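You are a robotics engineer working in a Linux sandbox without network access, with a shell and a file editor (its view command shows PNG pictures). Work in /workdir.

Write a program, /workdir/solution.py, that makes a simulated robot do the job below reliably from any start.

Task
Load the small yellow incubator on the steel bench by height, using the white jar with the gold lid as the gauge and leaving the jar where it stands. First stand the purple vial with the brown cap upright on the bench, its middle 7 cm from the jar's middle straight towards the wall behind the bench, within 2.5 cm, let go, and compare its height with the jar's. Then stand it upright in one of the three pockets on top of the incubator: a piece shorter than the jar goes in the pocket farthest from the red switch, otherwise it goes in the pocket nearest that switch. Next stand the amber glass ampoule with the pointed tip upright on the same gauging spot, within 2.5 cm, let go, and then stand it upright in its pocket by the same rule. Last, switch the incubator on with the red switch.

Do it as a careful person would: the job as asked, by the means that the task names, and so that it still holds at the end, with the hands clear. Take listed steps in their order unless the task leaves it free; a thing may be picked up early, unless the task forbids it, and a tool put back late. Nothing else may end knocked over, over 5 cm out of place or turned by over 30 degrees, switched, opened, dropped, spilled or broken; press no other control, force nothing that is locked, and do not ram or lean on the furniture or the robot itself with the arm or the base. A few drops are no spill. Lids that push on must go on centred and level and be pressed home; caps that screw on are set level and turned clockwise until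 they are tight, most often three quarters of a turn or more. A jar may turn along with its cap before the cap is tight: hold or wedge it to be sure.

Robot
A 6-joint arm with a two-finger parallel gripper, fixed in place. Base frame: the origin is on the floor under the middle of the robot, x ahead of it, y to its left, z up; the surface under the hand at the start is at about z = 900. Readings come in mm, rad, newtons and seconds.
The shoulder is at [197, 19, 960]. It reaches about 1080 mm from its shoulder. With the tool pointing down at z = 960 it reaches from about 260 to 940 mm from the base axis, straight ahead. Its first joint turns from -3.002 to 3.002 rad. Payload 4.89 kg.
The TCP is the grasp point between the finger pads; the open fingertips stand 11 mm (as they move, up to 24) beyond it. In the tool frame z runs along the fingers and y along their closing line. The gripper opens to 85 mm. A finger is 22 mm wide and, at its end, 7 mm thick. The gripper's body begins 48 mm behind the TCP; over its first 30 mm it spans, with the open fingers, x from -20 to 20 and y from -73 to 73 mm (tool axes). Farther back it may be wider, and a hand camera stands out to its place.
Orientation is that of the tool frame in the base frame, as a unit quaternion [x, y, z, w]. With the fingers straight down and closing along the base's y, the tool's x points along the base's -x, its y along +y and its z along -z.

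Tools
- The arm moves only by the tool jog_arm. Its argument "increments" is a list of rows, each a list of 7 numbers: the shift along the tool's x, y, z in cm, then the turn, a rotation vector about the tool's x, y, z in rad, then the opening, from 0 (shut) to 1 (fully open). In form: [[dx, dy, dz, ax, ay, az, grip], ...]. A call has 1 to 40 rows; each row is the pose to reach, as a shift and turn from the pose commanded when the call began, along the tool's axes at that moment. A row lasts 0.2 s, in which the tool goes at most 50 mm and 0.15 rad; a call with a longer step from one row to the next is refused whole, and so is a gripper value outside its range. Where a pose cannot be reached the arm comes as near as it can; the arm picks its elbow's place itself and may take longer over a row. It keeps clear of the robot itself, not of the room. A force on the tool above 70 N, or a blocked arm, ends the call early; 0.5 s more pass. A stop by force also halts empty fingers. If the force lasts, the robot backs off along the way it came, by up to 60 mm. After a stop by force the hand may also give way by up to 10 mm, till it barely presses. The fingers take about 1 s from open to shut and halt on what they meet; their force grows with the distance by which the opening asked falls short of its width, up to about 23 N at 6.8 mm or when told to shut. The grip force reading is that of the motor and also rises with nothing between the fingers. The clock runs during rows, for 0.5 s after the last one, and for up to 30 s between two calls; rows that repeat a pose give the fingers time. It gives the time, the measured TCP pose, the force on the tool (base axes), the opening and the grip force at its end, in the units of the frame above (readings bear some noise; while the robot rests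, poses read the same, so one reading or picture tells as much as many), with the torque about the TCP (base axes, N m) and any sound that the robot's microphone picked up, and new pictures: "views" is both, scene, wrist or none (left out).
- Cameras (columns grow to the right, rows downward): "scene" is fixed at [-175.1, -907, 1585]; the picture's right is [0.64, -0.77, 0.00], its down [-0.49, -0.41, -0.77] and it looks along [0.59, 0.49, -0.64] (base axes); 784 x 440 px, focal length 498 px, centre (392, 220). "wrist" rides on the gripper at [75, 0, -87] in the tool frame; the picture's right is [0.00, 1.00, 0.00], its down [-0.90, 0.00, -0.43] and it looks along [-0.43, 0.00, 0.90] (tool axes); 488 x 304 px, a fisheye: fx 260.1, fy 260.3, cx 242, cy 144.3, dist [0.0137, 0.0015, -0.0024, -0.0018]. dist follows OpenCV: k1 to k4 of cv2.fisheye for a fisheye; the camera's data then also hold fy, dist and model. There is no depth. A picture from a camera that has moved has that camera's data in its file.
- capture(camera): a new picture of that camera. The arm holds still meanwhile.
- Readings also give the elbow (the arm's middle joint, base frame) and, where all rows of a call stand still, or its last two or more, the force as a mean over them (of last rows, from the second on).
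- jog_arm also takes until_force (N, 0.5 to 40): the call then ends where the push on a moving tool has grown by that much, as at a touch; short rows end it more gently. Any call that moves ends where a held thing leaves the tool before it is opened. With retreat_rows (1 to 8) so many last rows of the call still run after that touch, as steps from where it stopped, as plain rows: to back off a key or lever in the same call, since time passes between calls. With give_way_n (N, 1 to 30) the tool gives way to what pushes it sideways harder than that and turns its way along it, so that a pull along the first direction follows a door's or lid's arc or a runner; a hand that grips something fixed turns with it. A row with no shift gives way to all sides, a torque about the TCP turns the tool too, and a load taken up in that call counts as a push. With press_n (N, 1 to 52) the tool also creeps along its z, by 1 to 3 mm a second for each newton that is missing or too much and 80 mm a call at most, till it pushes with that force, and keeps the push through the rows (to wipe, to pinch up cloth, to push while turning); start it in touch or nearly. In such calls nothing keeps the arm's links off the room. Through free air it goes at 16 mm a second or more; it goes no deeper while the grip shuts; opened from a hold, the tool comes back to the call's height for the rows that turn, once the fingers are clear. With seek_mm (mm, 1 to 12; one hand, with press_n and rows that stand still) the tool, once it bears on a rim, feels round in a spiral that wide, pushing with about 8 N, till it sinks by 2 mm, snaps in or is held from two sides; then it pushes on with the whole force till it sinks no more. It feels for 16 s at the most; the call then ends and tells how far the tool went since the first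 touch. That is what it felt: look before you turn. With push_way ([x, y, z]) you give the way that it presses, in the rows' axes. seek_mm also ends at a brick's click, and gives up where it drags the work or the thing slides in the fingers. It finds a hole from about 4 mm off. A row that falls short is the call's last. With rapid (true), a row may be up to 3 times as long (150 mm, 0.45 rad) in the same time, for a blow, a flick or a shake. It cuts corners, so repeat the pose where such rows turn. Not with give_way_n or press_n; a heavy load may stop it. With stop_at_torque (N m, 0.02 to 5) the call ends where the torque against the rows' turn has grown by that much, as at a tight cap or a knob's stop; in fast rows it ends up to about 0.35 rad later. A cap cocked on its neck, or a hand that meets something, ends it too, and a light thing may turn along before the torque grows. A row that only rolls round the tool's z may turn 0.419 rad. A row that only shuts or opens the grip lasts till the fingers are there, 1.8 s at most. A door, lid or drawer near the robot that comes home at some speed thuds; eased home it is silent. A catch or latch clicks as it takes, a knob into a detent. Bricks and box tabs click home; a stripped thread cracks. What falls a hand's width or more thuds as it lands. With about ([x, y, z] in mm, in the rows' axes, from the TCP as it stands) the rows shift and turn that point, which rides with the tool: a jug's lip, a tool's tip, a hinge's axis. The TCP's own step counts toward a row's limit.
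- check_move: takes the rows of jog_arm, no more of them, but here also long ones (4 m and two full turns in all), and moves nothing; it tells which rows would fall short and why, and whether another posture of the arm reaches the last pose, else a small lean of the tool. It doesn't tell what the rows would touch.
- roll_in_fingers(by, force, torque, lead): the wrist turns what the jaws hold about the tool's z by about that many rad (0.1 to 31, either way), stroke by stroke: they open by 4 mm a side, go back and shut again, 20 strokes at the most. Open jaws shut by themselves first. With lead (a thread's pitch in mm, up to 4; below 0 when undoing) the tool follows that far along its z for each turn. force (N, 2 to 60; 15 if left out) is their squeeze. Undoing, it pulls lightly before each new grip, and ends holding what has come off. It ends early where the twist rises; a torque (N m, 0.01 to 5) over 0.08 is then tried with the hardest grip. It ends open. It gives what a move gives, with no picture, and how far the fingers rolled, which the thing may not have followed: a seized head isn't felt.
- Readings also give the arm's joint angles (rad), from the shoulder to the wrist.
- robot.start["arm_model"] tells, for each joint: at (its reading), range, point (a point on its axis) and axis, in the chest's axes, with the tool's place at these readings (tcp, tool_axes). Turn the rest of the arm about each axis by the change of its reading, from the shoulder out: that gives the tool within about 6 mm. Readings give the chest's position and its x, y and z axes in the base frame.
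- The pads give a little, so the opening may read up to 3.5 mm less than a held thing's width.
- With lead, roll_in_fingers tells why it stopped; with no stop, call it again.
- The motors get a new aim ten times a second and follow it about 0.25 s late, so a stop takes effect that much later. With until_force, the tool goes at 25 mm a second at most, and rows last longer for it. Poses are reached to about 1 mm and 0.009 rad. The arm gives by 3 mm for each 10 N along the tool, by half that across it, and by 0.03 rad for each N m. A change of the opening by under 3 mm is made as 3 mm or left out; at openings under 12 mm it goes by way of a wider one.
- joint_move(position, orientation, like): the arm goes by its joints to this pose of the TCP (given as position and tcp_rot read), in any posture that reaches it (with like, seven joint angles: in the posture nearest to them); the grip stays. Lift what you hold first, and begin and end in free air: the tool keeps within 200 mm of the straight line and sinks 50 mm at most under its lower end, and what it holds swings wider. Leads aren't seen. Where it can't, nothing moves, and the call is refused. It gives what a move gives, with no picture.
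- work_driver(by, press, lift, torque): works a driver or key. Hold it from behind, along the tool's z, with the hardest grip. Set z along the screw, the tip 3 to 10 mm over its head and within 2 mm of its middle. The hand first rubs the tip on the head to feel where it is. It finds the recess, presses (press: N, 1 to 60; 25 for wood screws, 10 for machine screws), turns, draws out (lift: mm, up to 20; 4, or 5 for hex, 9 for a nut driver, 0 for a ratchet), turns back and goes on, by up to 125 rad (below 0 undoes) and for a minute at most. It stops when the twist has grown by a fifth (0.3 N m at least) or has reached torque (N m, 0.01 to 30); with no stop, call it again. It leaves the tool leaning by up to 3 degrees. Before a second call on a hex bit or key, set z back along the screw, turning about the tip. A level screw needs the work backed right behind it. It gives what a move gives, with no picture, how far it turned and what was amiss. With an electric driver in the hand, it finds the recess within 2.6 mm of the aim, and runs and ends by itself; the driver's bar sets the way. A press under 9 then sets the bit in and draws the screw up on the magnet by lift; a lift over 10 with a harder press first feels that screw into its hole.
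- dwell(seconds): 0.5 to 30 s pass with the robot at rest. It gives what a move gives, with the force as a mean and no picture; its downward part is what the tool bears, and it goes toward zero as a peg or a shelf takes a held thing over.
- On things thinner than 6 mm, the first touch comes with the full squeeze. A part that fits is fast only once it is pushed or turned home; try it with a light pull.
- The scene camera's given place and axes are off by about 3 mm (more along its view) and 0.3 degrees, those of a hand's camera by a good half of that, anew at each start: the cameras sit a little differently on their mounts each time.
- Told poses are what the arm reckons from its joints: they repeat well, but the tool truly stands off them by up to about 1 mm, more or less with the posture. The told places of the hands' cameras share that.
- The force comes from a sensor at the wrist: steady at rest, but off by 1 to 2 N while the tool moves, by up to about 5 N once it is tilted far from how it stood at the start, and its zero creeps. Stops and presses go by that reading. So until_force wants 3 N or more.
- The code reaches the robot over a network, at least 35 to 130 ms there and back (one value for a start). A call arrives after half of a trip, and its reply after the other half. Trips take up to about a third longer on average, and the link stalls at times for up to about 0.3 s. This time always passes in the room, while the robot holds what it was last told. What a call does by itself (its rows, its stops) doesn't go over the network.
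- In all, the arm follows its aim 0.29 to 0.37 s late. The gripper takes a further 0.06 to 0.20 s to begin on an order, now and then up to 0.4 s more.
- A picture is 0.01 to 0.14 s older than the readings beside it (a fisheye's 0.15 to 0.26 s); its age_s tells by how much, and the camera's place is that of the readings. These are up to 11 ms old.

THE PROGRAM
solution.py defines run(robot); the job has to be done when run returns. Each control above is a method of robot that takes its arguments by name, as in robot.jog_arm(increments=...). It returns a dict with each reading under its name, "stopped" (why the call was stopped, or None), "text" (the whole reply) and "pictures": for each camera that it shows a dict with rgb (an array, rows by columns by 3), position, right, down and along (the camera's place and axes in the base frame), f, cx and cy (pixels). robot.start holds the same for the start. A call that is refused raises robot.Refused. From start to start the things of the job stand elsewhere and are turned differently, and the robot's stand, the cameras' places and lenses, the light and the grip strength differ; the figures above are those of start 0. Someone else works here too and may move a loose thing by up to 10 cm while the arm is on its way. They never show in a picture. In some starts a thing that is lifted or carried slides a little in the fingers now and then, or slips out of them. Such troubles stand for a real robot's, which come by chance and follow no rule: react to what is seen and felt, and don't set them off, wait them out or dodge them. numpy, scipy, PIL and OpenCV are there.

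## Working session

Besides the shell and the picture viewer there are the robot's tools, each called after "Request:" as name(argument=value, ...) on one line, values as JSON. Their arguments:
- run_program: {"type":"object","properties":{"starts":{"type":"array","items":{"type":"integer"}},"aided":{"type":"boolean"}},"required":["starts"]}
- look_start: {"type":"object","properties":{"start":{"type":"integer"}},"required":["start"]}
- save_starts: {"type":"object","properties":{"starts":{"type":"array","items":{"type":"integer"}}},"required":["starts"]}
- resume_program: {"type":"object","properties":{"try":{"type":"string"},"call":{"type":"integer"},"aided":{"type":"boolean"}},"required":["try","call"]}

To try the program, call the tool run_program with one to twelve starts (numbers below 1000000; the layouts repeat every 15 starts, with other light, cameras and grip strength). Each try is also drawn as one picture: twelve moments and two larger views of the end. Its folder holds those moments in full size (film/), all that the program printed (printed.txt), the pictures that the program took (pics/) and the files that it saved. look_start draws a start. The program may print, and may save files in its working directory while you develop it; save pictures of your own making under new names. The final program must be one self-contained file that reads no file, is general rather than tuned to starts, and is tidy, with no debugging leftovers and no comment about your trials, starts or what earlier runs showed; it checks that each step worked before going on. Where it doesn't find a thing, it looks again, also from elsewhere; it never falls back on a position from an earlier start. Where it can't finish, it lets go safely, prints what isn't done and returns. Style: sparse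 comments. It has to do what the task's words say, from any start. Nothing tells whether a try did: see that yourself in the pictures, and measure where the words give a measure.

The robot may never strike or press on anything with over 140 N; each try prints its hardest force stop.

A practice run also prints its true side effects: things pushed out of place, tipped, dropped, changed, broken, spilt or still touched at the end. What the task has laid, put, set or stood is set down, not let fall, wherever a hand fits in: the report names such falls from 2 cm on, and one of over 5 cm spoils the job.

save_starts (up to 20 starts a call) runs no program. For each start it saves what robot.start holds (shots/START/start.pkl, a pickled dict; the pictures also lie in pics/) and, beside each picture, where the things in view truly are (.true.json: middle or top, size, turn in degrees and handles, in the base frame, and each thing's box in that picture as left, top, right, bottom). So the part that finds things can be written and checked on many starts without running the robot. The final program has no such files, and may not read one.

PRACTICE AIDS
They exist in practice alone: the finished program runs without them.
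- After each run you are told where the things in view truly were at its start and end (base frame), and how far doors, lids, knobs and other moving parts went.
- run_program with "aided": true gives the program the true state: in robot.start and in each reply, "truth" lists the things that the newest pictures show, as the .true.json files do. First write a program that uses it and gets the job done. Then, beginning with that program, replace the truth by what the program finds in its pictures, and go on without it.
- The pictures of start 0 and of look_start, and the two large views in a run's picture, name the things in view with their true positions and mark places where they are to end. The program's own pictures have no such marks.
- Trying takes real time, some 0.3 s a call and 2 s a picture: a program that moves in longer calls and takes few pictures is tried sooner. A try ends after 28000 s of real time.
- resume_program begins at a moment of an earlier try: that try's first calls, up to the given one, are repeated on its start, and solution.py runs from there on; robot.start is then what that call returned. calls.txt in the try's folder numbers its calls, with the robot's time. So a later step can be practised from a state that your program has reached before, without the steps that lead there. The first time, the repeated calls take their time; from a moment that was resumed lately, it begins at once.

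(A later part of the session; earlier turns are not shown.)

```bash
cd /workdir && cat p1_vision.py
```

```text
"""Gauge a vial and an ampoule against a jar, load them into the incubator and switch it on.

Things are located by fitting simple shape models to colour maps of the pictures. Lengths are in mm.
"""
from dataclasses import dataclass, replace
from itertools import chain, product

import cv2
import numpy as np
from scipy.ndimage import maximum_filter1d
from scipy.spatial import KDTree
from scipy.spatial.transform import Rotation

UP = np.array([0.0, 0.0, 1.0])
BENCH = 900.0
VIAL, AMPOULE, JAR, INCUBATOR = "vial", "ampoule", "jar", "incubator"
OTHER = {VIAL: AMPOULE, AMPOULE: VIAL}
WARM, PURPLE, GOLD, YELLOW, RED, LIT = range(6)

# Round things, as bands from the foot up: (bottom, its radius, top, its radius, colour).
BANDS = {
    VIAL: [(0, 7, 15.5, 7, PURPLE), (15.5, 7.3, 31.5, 7.3, None), (31.5, 7, 34.5, 7, PURPLE),
           (34.5, 8.5, 48, 8.5, WARM)],
    AMPOULE: [(0, 8, 4.5, 8, WARM), (4.5, 8.2, 22, 8.2, None), (22, 8, 29, 8, WARM),
              (29, 8, 36.5, 3, WARM), (36.5, 3, 44, 4.5, WARM), (44, 4.5, 56, 2, WARM)],
    JAR: [(0, 33, 40, 33, None), (40, 33.5, 56, 33.5, GOLD)],
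}

# The incubator, from the bench under its middle pocket: x towards the switch's end, y to the back.
POCKET_PITCH, POCKET_FLOOR, POCKET_RIM = 34.0, 45.0, 67.0
ROCKER = np.array([50.0, -64.6, 42.0])
PANEL_UP = np.array([0.0, 0.42, 0.907])
PANEL_OUT = np.array([0.0, -0.907, 0.42])

# How well a shape has to match a picture to be believed.
SURE = {INCUBATOR: 0.72, JAR: 0.85, VIAL: 0.7, AMPOULE: 0.7}

GAUGE_DISTANCE = 70.0
SAME_HEIGHT = 4.0

FINGERTIP = 23.5
CAMERA = np.array([75.0, 0.0, -87.0])
LOW, HIGH = 22.0, 78.0
# Where the fingertips go, from a piece's foot: on the bench, for a pocket, lying, and lying to be stood up.
GRIP_AT = {VIAL: (26, 27, 36, 39), AMPOULE: (15, 22, 17, 21)}
FOR_BENCH, FOR_POCKET, LYING, ASLANT = range(4)
# Viewpoints in the incubator's axes: x, y, and the hand's turn and lean.
LOOKOUTS = [(-20, -330, 0, 0), (-200, -330, 0, 0), (160, -330, 0, 0), (100, -170, 0, 10), (0, 30, -90, 0),
            (-350, -330, 0, 0), (300, -300, 30, 0)]


def unit(v):
    return v / np.linalg.norm(v)


def level(v):
    return v * np.array([1.0, 1.0, 0.0])


def on_bench(point):
    return level(point) + UP * BENCH


def about_up(degrees):
    return Rotation.from_euler("z", degrees, degrees=True).as_matrix()


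def turned(v, degrees):
    return about_up(degrees) @ v


def ramp(x, low, high):
    return np.clip((x - low) / (high - low), 0, 1)


def apart(a, b):
    return np.linalg.norm(level(a - b))


def angle_between(a, b):
    """The turn about the vertical, in degrees, that takes one direction to another."""
    return np.degrees(np.arctan2(np.cross(a, b)[2], level(a) @ b))


def fingertip(gap):
    """How far the fingertips stand beyond the TCP."""
    return 24.0 - 13.0 * (gap / 85.0) ** 2.4


# ---------------------------------------------------------------- shapes

@dataclass
class Round:
    """A vial, ampoule or jar: the middle of its foot, its axis, its height over the model's, and if in a pocket."""
    kind: str
    foot: np.ndarray
    axis: np.ndarray
    stretch: float = 1.0
    sunk: bool = False

    @property
    def height(self):
        return BANDS[self.kind][-1][2] * self.stretch

    @property
    def radius(self):
        return max(band[1] for band in BANDS[self.kind])

    @property
    def middle(self):
        return self.foot + self.axis * self.height / 2

    @property
    def extent(self):
        return np.hypot(self.height / 2, self.radius)

    @property
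    def colours(self):
        return [GOLD] if self.kind == JAR else [WARM, PURPLE]

    @property
    def upright(self):
        return self.axis[2] > 0.95

    @property
    def lying(self):
        return abs(self.axis[2]) < 0.5

    @property
    def bottom(self):
        return self.middle[2] - abs(self.axis[2]) * self.height / 2 - np.linalg.norm(self.axis[:2]) * self.radius

    def moved(self, shift=(0, 0, 0), turn=(0, 0, 0), grow=0.0):
        axis = Rotation.from_rotvec(turn).apply(self.axis)
        foot = self.middle + shift - axis * self.height / 2
        return replace(self, foot=foot, axis=axis, stretch=self.stretch * (1 + grow / self.height))

    def parts(self, eye):
        a = unit(np.cross(self.axis, [0.6, 0.48, 0.64]))
        angles = np.linspace(0, 2 * np.pi, 40 if self.kind == JAR else 20, endpoint=False)[:, None]
        ring = np.cos(angles) * a + np.sin(angles) * np.cross(self.axis, a)
        step = self.axis * self.stretch
        eye_level = (eye - self.foot) @ self.axis / self.stretch
        far_first = sorted(BANDS[self.kind], key=lambda b: -abs((b[0] + b[2]) / 2 - eye_level))
        bands = [(self.foot + np.vstack([ring * r0 + step * z0, ring * r1 + step * z1]), colour)
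                 for z0, r0, z1, r1, colour in far_first]
        return [band for band in bands if not self.sunk or band[0][:, 2].max() > BENCH + POCKET_RIM]


def block(half_x, y0, y1, z0, z1, rounding):
    return np.array([(sx * (half_x - rounding * (1 - np.cos(t))), y + sy * rounding * (1 - np.sin(t)), z)
                     for sx in (-1, 1) for y, sy in ((y0, 1), (y1, -1)) for z in (z0, z1)
                     for t in np.linspace(0, np.pi / 2, 4)])


def on_panel(x0, x1, corners):
    return np.array([ROCKER + [x, 0, 0] + PANEL_UP * up + PANEL_OUT * out
                     for x in (x0, x1) for up, out in corners])


INCUBATOR_PARTS = [
    (block(73.8, -50, 23.7, 5, 43.9, 11), YELLOW),
    (block(50.8, -17, 17.3, 45, 62.4, 3), YELLOW),
    (np.array([(x, y, z) for x in (-73.4, 73.4)
               for y, z in ((-70.5, 6), (-70.5, 15.3), (-50.9, 61.5), (-19.9, 61.5), (-19.9, 6))]), YELLOW),
    (on_panel(-108.7, -46.5, [(-3.3, -1.8), (14.8, -1.8)]), None),
    (on_panel(-10.7, 10.7, [(-15, -1.8), (15, -1.8)]), None),
    (on_panel(-8.7, 8.7, [(-13.7, 0), (13.7, 0), (-13.7, 2.8), (11.7, 7.5)]), RED),
]


@dataclass
class Incubator:
    foot: np.ndarray
    back: np.ndarray
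    kind = INCUBATOR
    colours = [YELLOW, RED]
    extent = 95.0
    lying = False

    @property
    def axes(self):
        return np.array([np.cross(self.back, UP), self.back, UP])

    @property
    def middle(self):
        return self.at([0, -27, 35])

    def at(self, local):
        return self.foot + np.asarray(local) @ self.axes

    def pocket(self, index):
        """The floor of a pocket: -1 is farthest from the switch, 1 nearest."""
        return self.at([index * POCKET_PITCH, 0, POCKET_FLOOR])

    def covers(self, point, margin):
        x, y, _ = self.axes @ (point - self.foot)
        return abs(x) < 74 + margin and -62 - margin < y < 24 + margin

    def moved(self, shift=(0, 0, 0), turn=(0, 0, 0), grow=0.0):
        return Incubator(self.foot + shift, Rotation.from_rotvec(turn).apply(self.back))

    def parts(self, eye):
        return [(self.at(points), colour) for points, colour in INCUBATOR_PARTS]


@dataclass
class Fingers:
    position: np.ndarray
    axes: np.ndarray
    gap: float

    def parts(self, eye):
        tip, half = fingertip(self.gap), self.gap / 2
        pad = [(11, half, tip), (11, half + 8, tip), (13, half, tip - 38), (13, half + 15, tip - 38)]
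        links = [(20, half, tip - 38), (20, half + 31, tip - 44), (20, 6, -80), (20, 73, -70)]
        return [(self.position + np.array([(sx * x, sy * y, z) for x, y, z in part for sx in (-1, 1)])
                 @ self.axes.T, None) for part in (pad, links) for sy in (-1, 1)]


def cloud(thing):
    """Points that fill a shape."""
    points = [(corners[:, None] * share + corners * (1 - share)).reshape(-1, 3)
              for corners, _ in thing.parts(thing.middle) for share in np.linspace(0, 0.5, 9)]
    return np.unique(np.round(np.vstack(points) / [2, 2, 0.5]), axis=0) * [2, 2, 0.5]


# ---------------------------------------------------------------- seeing

def colour_maps(rgb):
    """How far each pixel has each colour, from 0 to 1, with the mostly grey scene as the white."""
    image = cv2.GaussianBlur(rgb.astype(np.float32), (0, 0), 0.7)
    green = image[..., 1]
    low, high = np.percentile(green, [35, 95])
    usable = image[(green >= max(low, 1)) & (green <= high)]
    ratios = np.log((usable + 1) / (usable[:, 1:2] + 1))
    greyish = (np.abs(ratios[:, 0] - ratios[:, 2]) < 0.62)
    image = image / np.exp(np.median(ratios[greyish] if greyish.any() else ratios, axis=0))
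    red, blue = (np.log((image[..., c] + 4) / (image[..., 1] + 4)) for c in (0, 2))
    rust = red + 0.2 * blue
    maps = [ramp(rust, 0.11, 0.24) * ramp(-blue, 0.02, 0.16) * ramp(rust, 0.9, 0.7),
            ramp(blue, 0.08, 0.32) * ramp(red, 0.03, 0.14),
            ramp(-blue, 0.07, 0.22) * ramp(red, 0.0, 0.06) * ramp(rust, 0.26, 0.18),
            ramp(-blue, 0.3, 0.5) * ramp(red, -0.08, 0.03) * ramp(rust, 0.3, 0.2),
            ramp(rust, 0.5, 0.9) * ramp(blue, 0.5, 0.3),
            np.ones_like(red)]
    lit = ramp(image.max(axis=2), 9, 20)
    return (np.dstack(maps) * lit[..., None]).astype(np.float32)


class View:
    """One picture with its camera, and the things known to hide parts of it."""

    def __init__(self, picture, hiding=(), offset=0.0):
        self.rgb = picture["rgb"]
        self.eye = np.array(picture["position"], float) + offset
        self.axes = np.array([picture["right"], picture["down"], picture["along"]], float)
        self.focal = np.array([picture["f"], picture.get("fy", picture["f"])])
        self.centre = np.array([picture["cx"], picture["cy"]])
        self.dist = picture["dist"] if picture.get("model") == "fisheye" else None
        self.maps = colour_maps(self.rgb)
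        self.hiding = list(hiding)

    def _bulge(self, angle):
        return 1 + sum(k * angle ** (2 * i + 2) for i, k in enumerate(self.dist))

    def project(self, points):
        q = (points - self.eye) @ self.axes.T
        if self.dist is None:
            return q[..., :2] / np.maximum(q[..., 2:], 1e-6) * self.focal + self.centre
        r = np.hypot(q[..., :1], q[..., 1:2]) + 1e-9
        angle = np.minimum(np.arctan2(r, q[..., 2:]), 1.5)
        return q[..., :2] / r * angle * self._bulge(angle) * self.focal + self.centre

    def hit(self, pixels, z):
        """Where the rays of these pixels meet the level z."""
        m = (pixels - self.centre) / self.focal
        r = np.linalg.norm(m, axis=-1, keepdims=True) + 1e-9
        angle = np.arctan(r)
        if self.dist is not None:
            for _ in range(6):
                angle = r / self._bulge(angle)
        rays = np.concatenate([m / r * np.sin(angle), np.cos(angle)], axis=-1) @ self.axes
        return self.eye + rays * (z - self.eye[2]) / np.minimum(rays[..., 2:], -1e-3)

    def sample(self, image, points):
        pixels = self.project(points).astype(np.float32)
        return cv2.remap(image, pixels[..., 0], pixels[..., 1], cv2.INTER_LINEAR)

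    def blobs(self, mask, z, smallest, largest):
        """The middle pixels of the patches whose area, if they are at level z, is in this range."""
        _, _, stats, middles = cv2.connectedComponentsWithStats(mask.astype(np.uint8))
        found = []
        for count, pixel in zip(stats[1:, cv2.CC_STAT_AREA], middles[1:]):
            distance = np.linalg.norm(self.hit(pixel, z) - self.eye)
            area = count * (distance / self.focal[0]) ** 2
            if count >= 8 and distance < 1600 and smallest < area < largest:
                found.append((area, pixel))
        return [pixel for _, pixel in sorted(found, key=lambda f: -f[0])]


class Window:
    """An undistorted cut-out of a view round one thing, in which shapes are drawn and compared."""
    FINE = 3

    def __init__(self, view, thing, margin=15, hiding=None):
        self.eye, self.colours = view.eye, thing.colours
        distance = np.linalg.norm(thing.middle - view.eye)
        along = (thing.middle - view.eye) / distance
        right = unit(np.cross(view.axes[1], along))
        self.axes = np.array([right, np.cross(along, right), along])
        spread = np.tan(np.arcsin(min((thing.extent + margin) / distance, 0.8)))
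        self.focal = min(max(view.focal[0], distance), 130 / spread)
        self.pixel_size = distance / self.focal
        self.half = int(spread * self.focal) + 1
        self.size = 2 * self.half + 1
        grid = np.mgrid[-self.half:self.half + 1, -self.half:self.half + 1] / self.focal
        points = view.eye + np.dstack([grid[1], grid[0], np.ones_like(grid[0])]) @ self.axes
        self.free = view.sample(view.maps[..., LIT], points)[..., None]
        self.seen = np.dstack([view.sample(view.maps[..., c], points) for c in self.colours])
        self.seen /= np.maximum(self.free, 1e-3)
        for other in view.hiding if hiding is None else hiding:
            self.free[self.outline(other, 1.5) > 0] = 0

    def _hulls(self, thing, scale):
        for points, colour in thing.parts(self.eye):
            q = (points - self.eye) @ self.axes.T
            if q[:, 2].max() > 5:
                pixels = q[:, :2] / np.maximum(q[:, 2:], 5) * self.focal + self.half
                yield cv2.convexHull(np.round(((pixels + 0.5) * scale - 0.5) * 16).astype(np.int32)), colour

    def outline(self, thing, margin):
        canvas = np.zeros((self.size, self.size), np.uint8)
        for hull, _ in self._hulls(thing, 1):
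            cv2.fillConvexPoly(canvas, hull, 1, cv2.LINE_8, 4)
        width = 2 * int(round(margin / self.pixel_size)) + 1
        return cv2.dilate(canvas, cv2.getStructuringElement(cv2.MORPH_ELLIPSE, (width, width)))

    def draw(self, thing):
        canvas = np.zeros((self.size * self.FINE, self.size * self.FINE, len(self.colours)), np.uint8)
        for hull, colour in self._hulls(thing, self.FINE):
            cv2.fillConvexPoly(canvas, hull, [255 * (c == colour) for c in self.colours], cv2.LINE_8, 4)
        small = cv2.resize(canvas, (self.size, self.size), interpolation=cv2.INTER_AREA)
        return small.reshape(self.seen.shape).astype(np.float32) / 255

    def misfit(self, thing, blur):
        return cv2.GaussianBlur((self.draw(thing) - self.seen) * self.free, (0, 0), blur).ravel()

    def match(self, thing):
        """The overlap of drawn and seen colour, from 0 to 1; low too if little of the thing shows."""
        drawn = self.draw(thing)
        near = self.outline(thing, 5)[..., None] * self.free
        least = (0.9 if thing.kind == JAR else 0.6) * drawn.sum()
        union = max((np.maximum(drawn, self.seen) * near).sum(), least, 1.0)
        return float((np.minimum(drawn, self.seen) * near).sum() / union)


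def slide(direction, spread):
    return np.r_[direction, 0, 0, 0, 0], spread


def swing(axis, degrees, arm=25.0):
    return np.r_[0, 0, 0, np.asarray(axis) / arm, 0], np.radians(degrees) * arm


def grow(spread):
    return np.r_[0, 0, 0, 0, 0, 0, 1.0], spread


ON_LEVEL = [slide([1, 0, 0], 30), slide([0, 1, 0], 30)]
HEADINGS = [turned([1, 0, 0], angle) for angle in range(0, 360, 20)]


def fit(windows, thing, freedoms, blurs=(3.0, 1.2)):
    """Move a shape within its freedoms (direction, expected spread) till it matches the windows best."""
    basis = np.array([direction for direction, _ in freedoms])
    stiffness = np.array([2.0 / spread ** 2 for _, spread in freedoms])

    def posed(x):
        change = x @ basis
        return thing.moved(change[:3], change[3:6], change[6])

    x = np.zeros(len(basis))
    for blur in blurs:
        def misfit(values):
            return np.concatenate([w.misfit(posed(values), blur) for w in windows])

        def cost(values, errors):
            return errors @ errors + stiffness @ values ** 2

        step = 0.4 * blur * min(w.pixel_size for w in windows) + 0.2
        errors = misfit(x)
        for _ in range(8):
            slopes = np.array([(misfit(x + d) - misfit(x - d)) / (2 * step) for d in step * np.eye(len(x))])
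            move = -np.linalg.solve(slopes @ slopes.T + np.diag(stiffness), slopes @ errors + stiffness * x)
            trials = [(x + k * move, misfit(x + k * move)) for k in (0.4, 1.0, 2.0)]
            best, best_errors = min(trials, key=lambda t: cost(*t))
            if cost(best, best_errors) >= cost(x, errors):
                break
            x, errors, done = best, best_errors, np.abs(best - x).max() < 0.06 * blur
            if done:
                break
    result = posed(x)
    return result, min(w.match(result) for w in windows)


def freedoms_at_rest(thing):
    if thing.kind == INCUBATOR:
        return ON_LEVEL + [swing(UP, 20, 70)]
    return ON_LEVEL + [swing(UP, 30)] if thing.lying else ON_LEVEL


def resting_poses(kind, patch, view, pixel, incubator):
    """The ways a piece may stand or lie if this pixel shows its patch, so far from its foot."""
    def posed(axis, z, sunk=False):
        return Round(kind, view.hit(pixel, BENCH + z) - axis * patch, axis, sunk=sunk)

    ends = [(UP, patch)] + [(-UP, BANDS[VIAL][-1][2] - patch)] * (kind == VIAL)
    for floor in (0, POCKET_RIM - 3):
        poses = [posed(axis, floor + z) for axis, z in ends + [(heading, 8) for heading in HEADINGS]]
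        yield from (pose for pose in poses if incubator.covers(pose.middle, -6) == bool(floor))
    for pose in (posed(axis, POCKET_FLOOR + z, True) for axis, z in ends):
        if min(apart(pose.middle, incubator.pocket(index)) for index in (-1, 0, 1)) < 12:
            yield pose


def guesses(view, kind, incubator):
    """Rough poses, in one group for each patch of the kind's colour."""
    if kind == INCUBATOR:
        for pixel in view.blobs(view.maps[..., YELLOW] > 0.5, BENCH + 45, 1500, 30000)[:4]:
            yield [Incubator(view.hit(pixel, BENCH + 45) - 45 * UP + 25 * back, back) for back in HEADINGS]
    elif kind == JAR:
        for pixel in view.blobs(view.maps[..., GOLD] > 0.5, BENCH + 52, 900, 7000)[:4]:
            yield [Round(JAR, view.hit(pixel, BENCH + 52) - 52 * UP, UP)]
    else:
        for colour, patches in ((WARM, {VIAL: 41, AMPOULE: 35}), (PURPLE, {VIAL: 8})):
            for pixel in view.blobs(view.maps[..., colour] > 0.5, BENCH + 35, 70, 1100)[:10]:
                yield [pose for piece, patch in patches.items()
                       for pose in resting_poses(piece, patch, view, pixel, incubator)]


def recognise(view, kind, incubator):
    """The best fitting thing for each patch, with its match, the best first."""
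    def merit(fitted):
        # From afar a standing piece looks much like one that lies.
        return fitted[1] - 0.08 * fitted[0].lying

    def in_line(thing, other):
        return np.linalg.norm(np.cross(thing.middle - view.eye, unit(other.middle - view.eye))) < 14

    found = []
    for group in filter(None, guesses(view, kind, incubator)):
        window = Window(view, group[0], 45, view.hiding + [incubator] * (kind == JAR))
        ranked = sorted(group, key=lambda guess: np.square(window.misfit(guess, 3.0)).sum())
        tried = ranked[:3] + [guess for guess in ranked[3:] if kind != INCUBATOR and not guess.lying]
        found.append(max((fit([window], guess, freedoms_at_rest(guess)) for guess in tried), key=merit))
    found.sort(key=merit, reverse=True)
    return [(thing, match) for rank, (thing, match) in enumerate(found)
            if not any(in_line(thing, better) for better, _ in found[:rank])]


def panel_patch(incubator, x, up, out):
    """A grid of points on the incubator's panel, over these ranges from the rocker's middle."""
    x, up = np.mgrid[x[0]:x[1]:0.5, up[0]:up[1]:0.5][..., None]
    return incubator.at(ROCKER + x * [1, 0, 0] + up * PANEL_UP + out * PANEL_OUT)


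def shows_switch(view, incubator):
    return view.sample(view.maps[..., RED], panel_patch(incubator, (-8, 8), (-12, 12), 4)).mean() > 0.25


def display_lit(view, incubator):
    display = view.sample(view.rgb.astype(np.float32), panel_patch(incubator, (-105, -50), (-1, 13), -1.8))
    return np.mean(display[..., 1] > 1.2 * display[..., 0] + 40) > 0.05
```

```bash
cd /workdir && sed -n 1,380p p2_job.py
```

```text
def bench_edge(views, incubator):
    """The way to the wall and the front edge's place along it, from the line that stands out in several views."""
    turns = np.arange(-40, 41)
    ahead, aside = np.mgrid[-560:-150:2.0, -450:450:6.0][..., None]
    votes = np.zeros((len(turns), len(ahead) - 1))
    for earlier, view in enumerate(views):
        grey = np.log(cv2.GaussianBlur(view.rgb.astype(np.float32).mean(axis=2), (0, 0), 1.0) + 8)
        for turn, row in zip(turns, votes):
            wall = turned(incubator.back, turn)
            points = incubator.foot + ahead * wall + aside * np.cross(wall, UP)
            shown = view.sample(np.ones_like(grey), points) > 0.999
            steps = np.diff(view.sample(grey, points), axis=0) * (shown[1:] & shown[:-1])
            row += maximum_filter1d(np.abs(np.clip(steps, -0.15, 0.15).mean(axis=1)), 5)
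        best, place = np.unravel_index(votes.argmax(), votes.shape)
        if earlier and votes[best, place] > 1.5 * votes[abs(turns - turns[best]) > 6].max():
            wall = turned(incubator.back, turns[best])
            return wall, incubator.foot @ wall + ahead[place, 0, 0]
    return None


# ---------------------------------------------------------------- moving

class Trouble(Exception):
    """A step didn't work out."""


def hand_axes(facing, lean):
    """Fingers that point down, and by `lean` degrees along `facing`, and that close across it."""
    sin, cos = np.sin(np.radians(lean)), np.cos(np.radians(lean))
    x, z = -facing * cos - UP * sin, facing * sin - UP * cos
    return np.column_stack([x, np.cross(z, x), z])


def tips_at(point, axes, short=0.0):
    """The pose that has the fingertips at a point, or so far short of it."""
    return point - axes[:, 2] * (FINGERTIP + short), axes


@dataclass
class Grasp:
    """A way to take a piece: the fingertips' place from its middle, the hand's axes, and the jaws' widths."""
    offset: np.ndarray
    axes: np.ndarray
    gap: float = 42.0
    width: float = 16.0
    drawback: float = 0.0

    def pose(self, piece, short=0.0):
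        return tips_at(piece.middle + self.offset, self.axes, short)

    def room(self, piece, others):
        """How near the open hand comes to these points."""
        x, y, z = ((others - piece.middle - self.offset) @ self.axes).T
        half_x = np.interp(-z, [30, 38, 85, 100, 160, 180], [11, 21, 21, 42, 42, 60])
        half_y = np.minimum(self.gap / 2 + np.interp(-z, [0, 38, 46, 70], [8, 15, 31, 60]), 75)
        return np.maximum(np.maximum(abs(x) - half_x, abs(y) - half_y), z).min()

    def sight(self, piece, others):
        """How near these points come to the camera's line of sight on the way in."""
        ray = self.pose(piece, 55)[0] + self.axes @ CAMERA - piece.foot
        return np.linalg.norm(np.cross(others - piece.foot, unit(ray)), axis=1).min()


class Arm:
    def __init__(self, robot):
        self.robot, self.reading, self.opening = robot, robot.start, 85.0

    @property
    def position(self):
        return np.array(self.reading["position"], float)

    @property
    def axes(self):
        return Rotation.from_quat(self.reading["tcp_rot"]).as_matrix()

    @property
    def gap(self):
        return self.reading["finger_gap"]

    def way_to(self, position, axes):
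        """The shift and the turn to a pose, as the robot takes them."""
        return np.r_[(position - self.position) @ self.axes / 10, Rotation.from_matrix(self.axes.T @ axes).as_rotvec()]

    def can_pass(self, *poses):
        rows = [[*self.way_to(*pose).tolist(), self.opening / 85] for pose in poses]
        return not self.robot.check_move(increments=rows).get("would fall short")

    def first_passable(self, ways):
        """The index of the first list of poses that the arm can pass; a finger direction is tried only once."""
        failed = []
        for index, poses in enumerate(ways):
            pointing = poses[-1][1][:, 2]
            if all(pointing @ other < 0.997 for other in failed):
                if self.can_pass(*poses):
                    return index
                failed.append(pointing)
        return None

    def towards(self, position, axes, step=40.0, **options):
        """Move straight to a pose in equal rows; tells why the move was stopped, if it was."""
        way = self.way_to(position, axes)
        count = min(int(max(np.linalg.norm(way[:3]) * 10 / step, np.linalg.norm(way[3:]) / 0.13)) + 1, 38)
        rows = [[*(way * min(k, count) / count).tolist(), self.opening / 85] for k in range(1, count + 3)]
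        self.reading = self.robot.jog_arm(increments=rows, **options)
        return self.reading["stopped"]

    def move(self, position, axes, **options):
        stopped = self.towards(position, axes, **options)
        if stopped or np.linalg.norm(position - self.position) > 5:
            raise Trouble(stopped or "a pose is out of reach")

    def shift(self, by, **options):
        return self.towards(self.position + by, self.axes, **options)

    def grip(self, opening):
        self.opening = opening
        self.shift(np.zeros(3))

    def rise(self, height):
        """Bring the fingertips up to at least this height over the bench."""
        missing = BENCH + height - (self.position + self.axes[:, 2] * FINGERTIP)[2]
        if missing > 3:
            self.shift(UP * missing, step=25)

    def fly(self, position, axes):
        """Go to a viewpoint or as near as the arm gets, with a detour if the camera's mast is in the way."""
        self.rise(150)
        here = self.position
        low = np.r_[here[:2], min(here[2], position[2])]
        side = np.sign(np.cross(here, position)[2])
        for via in (turned(start, side * angle) for angle in (0, 6, 12, 18, 24) for start in (here, low)):
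            if self.can_pass((via, self.axes), (position, axes)):
                if np.linalg.norm(via - here) > 1:
                    self.towards(via, self.axes)
                break
        self.towards(position, axes)


# ---------------------------------------------------------------- the job

class Job:
    def __init__(self, robot):
        self.robot, self.arm = robot, Arm(robot)
        self.camera_offset = np.zeros(3)
        self.wall = self.along = self.front = None
        self.places, self.pockets = {}, {}
        self.held = None

    # ---- finding the incubator, the jar and the wall

    def look(self):
        hiding = [Fingers(self.arm.position, self.arm.axes, self.arm.gap)] + ([self.in_hand()] if self.held else [])
        picture = self.robot.capture(camera="wrist")["pictures"]["wrist"]
        return View(picture, hiding, self.arm.axes @ self.camera_offset)

    def overview(self):
        return View(self.robot.capture(camera="scene")["pictures"]["scene"])

    def look_round(self):
        """Views all round from where the hand is."""
        place, facing = self.arm.position, unit(level(self.arm.position))
        for angle in (0, 50, 100, 50, 0, -50):
            self.arm.towards(place, hand_axes(turned(facing, angle), 10))
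            yield self.look()

    def lookouts(self):
        """Views of the bench from over its free parts."""
        incubator = self.places[INCUBATOR]
        for x, y, turn, lean in LOOKOUTS:
            self.arm.fly(*tips_at(incubator.at([x, y, 200]), hand_axes(turned(incubator.back, turn), lean)))
            yield self.look()

    def sighting(self, view, kind):
        """The jar or the incubator if this view shows it for sure: other things in the room have their colours."""
        for thing, match in recognise(view, kind, self.places.get(INCUBATOR)):
            trace("sighting", kind, np.round(thing.foot), round(match, 2))
            if match > SURE[kind] and (self.within_reach(thing) if kind == JAR else shows_switch(view, thing)):
                return thing
        return None

    def search(self, kind, views):
        """Find the jar or the incubator in the first of these views that shows it."""
        for view in views:
            thing = self.sighting(view, kind)
            if thing:
                self.places[kind] = thing
                return
        raise Trouble(f"the {kind} isn't to be seen")

    def stays(self, view, kind):
        """Note where the jar or the incubator is now, and tell whether that is where it was."""
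        old = self.places[kind]
        new, match = fit([Window(view, old)], old, freedoms_at_rest(old))
        trace("stays", kind, np.round(new.foot, 1), round(match, 2))
        if match < SURE[kind]:
            self.search(kind, chain([view], self.lookouts()))
            return False
        self.places[kind] = new
        return apart(new.foot, old.foot) < 15

    def survey(self):
        overview = self.overview()
        self.search(INCUBATOR, chain([overview], self.look_round()))
        edge = bench_edge(chain([overview], self.lookouts()), self.places[INCUBATOR])
        if not edge:
            raise Trouble("the bench's edge isn't to be seen")
        trace("edge", np.round(edge[0], 3), round(edge[1] - self.places[INCUBATOR].foot @ edge[0]))
        self.wall, self.front = edge
        self.along = np.cross(self.wall, UP)
        self.search(JAR, self.lookouts())

    def travel(self, position, axes, **options):
        """Go far along the bench by way of its front half, since tall things stand at the back."""
        lane = self.front + 150
        if abs((position - self.arm.position) @ self.along) > 220:
            for point in (self.arm.position, position):
                if point @ self.wall > lane + 40:
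                    self.arm.move(point - self.wall * (point @ self.wall - lane), axes, **options)
        self.arm.move(position, axes, **options)

    def look_at_incubator(self, angle=0):
        self.arm.opening = 85
        self.arm.rise(125)
        for _ in range(4):
            incubator = self.places[INCUBATOR]
            self.travel(*tips_at(incubator.at([0, -35, 135]), hand_axes(turned(incubator.back, angle), 10)))
            view = self.look()
            if self.stays(view, INCUBATOR):
                return view
        raise Trouble("the incubator doesn't stay in its place")

    def calibrate(self):
        """Work out how far the hand camera sits off its told place, from three views of the incubator."""
        rows, seen = [], []
        for angle in (-45, 45, 0):
            view, incubator = self.look_at_incubator(angle), self.places[INCUBATOR]
            floating, _ = fit([Window(view, incubator)], incubator, freedoms_at_rest(incubator) + [slide(UP, 20)])
            rows.append(np.c_[np.eye(3)[:, :2], -self.arm.axes])
            seen.append(floating.foot - BENCH * UP)
        answer, misfit = np.linalg.lstsq(np.vstack(rows), np.hstack(seen), rcond=None)[:2]
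        trace("calibrate", np.round(answer[2:], 1), np.round(misfit, 1))
        if misfit.sum() > 12:
            raise Trouble("the views of the incubator disagree")
        self.camera_offset += answer[2:]
        self.places[INCUBATOR] = Incubator(np.r_[answer[:2], BENCH], incubator.back)

    # ---- finding a piece

    def pieces_in(self, view):
        found = recognise(view, VIAL, self.places[INCUBATOR])
        trace("pieces", [(p.kind, np.round(p.middle).tolist(), round(p.axis[2]), round(m, 2)) for p, m in found if m > 0.3])
        return [(piece, match) for piece, match in found if match > 0.5 and self.within_reach(piece)]

    def within_reach(self, piece):
        incubator = self.places[INCUBATOR]
        return (self.front - 20 < piece.middle @ self.wall < incubator.foot @ self.wall + 100
                and apart(piece.middle, incubator.middle) < 650)

    def look_at(self, lead, close):
        """A view from close to a lead, or from over the bench's front half in case it is false."""
        place = on_bench(lead.middle)
        self.arm.opening = 42
        self.arm.rise(120)
        if close:
            standing = Round(lead.kind, place, UP)
            grasps = self.ranked(standing, self.standing_grasps(standing, FOR_BENCH))
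            poses = [tips_at(place, grasp.axes, 145 if lead.middle[2] > BENCH + 40 else 125) for grasp in grasps]
        else:
            back = max(place @ self.wall - self.front - 130, 20)
            lean = np.clip(np.degrees(np.arctan2(back + 90, 280)) - 23, 5, 30)
            poses = [tips_at(place - back * self.wall + height * UP, hand_axes(self.wall, lean - less))
                     for height, less in ((180, 0), (160, 6), (140, 12))]
        index = self.arm.first_passable([pose] for pose in poses)
        if index is not None:
            self.travel(*poses[index])
        return self.look()

    def note_other(self, piece, sightings):
        """Keep track of the other piece, which may be in this one's way."""
        kind = OTHER[piece.kind]
        if kind in self.places and apart(self.places[kind].middle, piece.middle) < 12:
            del self.places[kind]
        for seen, match in sightings:
            if seen.kind == kind and match > SURE[kind] and apart(seen.middle, piece.middle) > 14:
                self.places[kind] = seen
                return

    def find_piece(self, kind):
        """Look closely at one likely patch after the other till the piece is among them."""
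        leads = [(self.places[kind], 1.0)] if kind in self.places else []
        lookouts, ruled_out, sightings = self.lookouts(), [], []
        for _ in range(30):
            leads = [lead for lead in leads if all(apart(lead[0].middle, place) > 12 for place in ruled_out)]
            if not leads:
                view = next(lookouts, None)
                if view is None:
                    break
                leads = self.pieces_in(view)
                sightings = leads + sightings
                continue
            leads.sort(key=lambda lead: lead[1] + 0.15 * (lead[0].kind == kind))
            lead, match = leads.pop()
            seen = self.pieces_in(self.look_at(lead, match > SURE[kind]))
            leads, sightings = leads + seen, seen + sightings
            near = [piece for piece, _ in seen if apart(piece.middle, lead.middle) < 25]
            there = min(near, key=lambda piece: piece.kind != kind, default=None)
            if there and match <= SURE[kind]:
                leads.append((there, 1.0))
            elif there and there.kind == kind:
                self.places[kind] = there
                self.note_other(there, sightings)
                return there
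            else:
                ruled_out += [lead.middle] + [piece.middle for piece in near]
        raise Trouble(f"the {kind} isn't to be seen")

    def confirm(self, piece, tolerance):
        """A piece's place in a new picture; it must be about where it was."""
        seen, match = fit([Window(self.look(), piece)], piece, freedoms_at_rest(piece))
        trace("confirm", np.round(seen.middle, 1), round(match, 2))
        if match < 0.45 or apart(seen.middle, piece.middle) > tolerance:
            raise Trouble(f"the {piece.kind} isn't where it was")
        self.places[piece.kind] = seen
        return seen

    # ---- taking a piece

    def obstacles(self, piece):
        """Points on the known things round a piece."""
        return np.vstack([cloud(thing) for kind, thing in self.places.items()
                          if kind != piece.kind and apart(thing.middle, piece.middle) > 12 or kind == INCUBATOR])

    def standing_grasps(self, piece, purpose):
        height = GRIP_AT[piece.kind][FOR_POCKET if piece.bottom > BENCH + 30 else purpose]
        best = 15 if purpose == FOR_BENCH else 8
        return [Grasp(UP * (height - piece.height / 2), hand_axes(turned(self.wall, angle), lean), gap,
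                      drawback=0.1 * abs(angle + 1) + 0.5 * abs(lean - best) + 0.3 * (42 - gap))
                for angle in range(-90, 91, 5) for lean in (best, best - 7, -8) for gap in (42, 30)]

    def lying_grasps(self, piece):
        """Across the piece or, where a neighbour is too near for that, by its two ends."""
        grasps, heading = [], unit(level(piece.axis))
        for facing, by_ends in ((heading, False), (-heading, False),
                                (np.cross(heading, UP), True), (np.cross(UP, heading), True)):
            for lean, higher, play, aside in product((0, 15, 28, -15, -28), (0, 2.5), (26, 13, 8), (0, -6, -12, 6)):
                axes = hand_axes(facing, lean)
                offset = UP * (11 * abs(axes[2, 0]) - 5.5 + higher)
                drawback = (24 * max(-facing @ self.wall - 0.2, 0) ** 0.5 + 0.1 * abs(lean) + higher
                            + 30 / play + 0.3 * abs(aside))
                if not by_ends:
                    offset += piece.axis * (GRIP_AT[piece.kind][LYING] + aside - piece.height / 2)
                    grasps.append(Grasp(offset, axes, 16 + play, 16, drawback))
                elif aside > -10:
                    offset += facing * aside + axes[:, 2] * (FINGERTIP - fingertip(piece.height))
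                    grasps.append(Grasp(offset, axes, piece.height + play, piece.height, drawback + 8))
        return grasps

    def aslant_grasp(self, piece):
        axes = hand_axes(piece.axis, -55)
        along = GRIP_AT[piece.kind][ASLANT] - piece.height / 2
        return Grasp(piece.axis * along - 6.2 * UP + 11 * axes[:, 0], axes)

    def ranked(self, piece, grasps, least_room=-np.inf):
        others = self.obstacles(piece)
        others = np.vstack([others[np.linalg.norm(level(others - piece.middle), axis=1) < 180], np.zeros(3)])
        rated = [(grasp.room(piece, others), grasp.sight(piece, others), grasp) for grasp in grasps]
        rated.sort(key=lambda r: r[2].drawback - 2 * min(r[0], 8) - 0.7 * min(r[1], 7))
        trace("ranked", [(round(r[0], 1), round(r[1], 1), round(r[2].drawback, 1), r[2].gap) for r in rated[:2]])
        return [grasp for room, _, grasp in rated if room > least_room]

    def take(self, piece, grasps):
        """Close the fingers on a piece, in the best of these ways that is clear and within reach."""
        grasps = self.ranked(piece, grasps, 0.0)
        index = self.arm.first_passable([grasp.pose(piece, short) for short in (100, 55, 0)] for grasp in grasps)
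        if index is None:
            raise Trouble(f"the hand can't get at the {piece.kind}")
        grasp = grasps[index]
        self.arm.opening = grasp.gap
```

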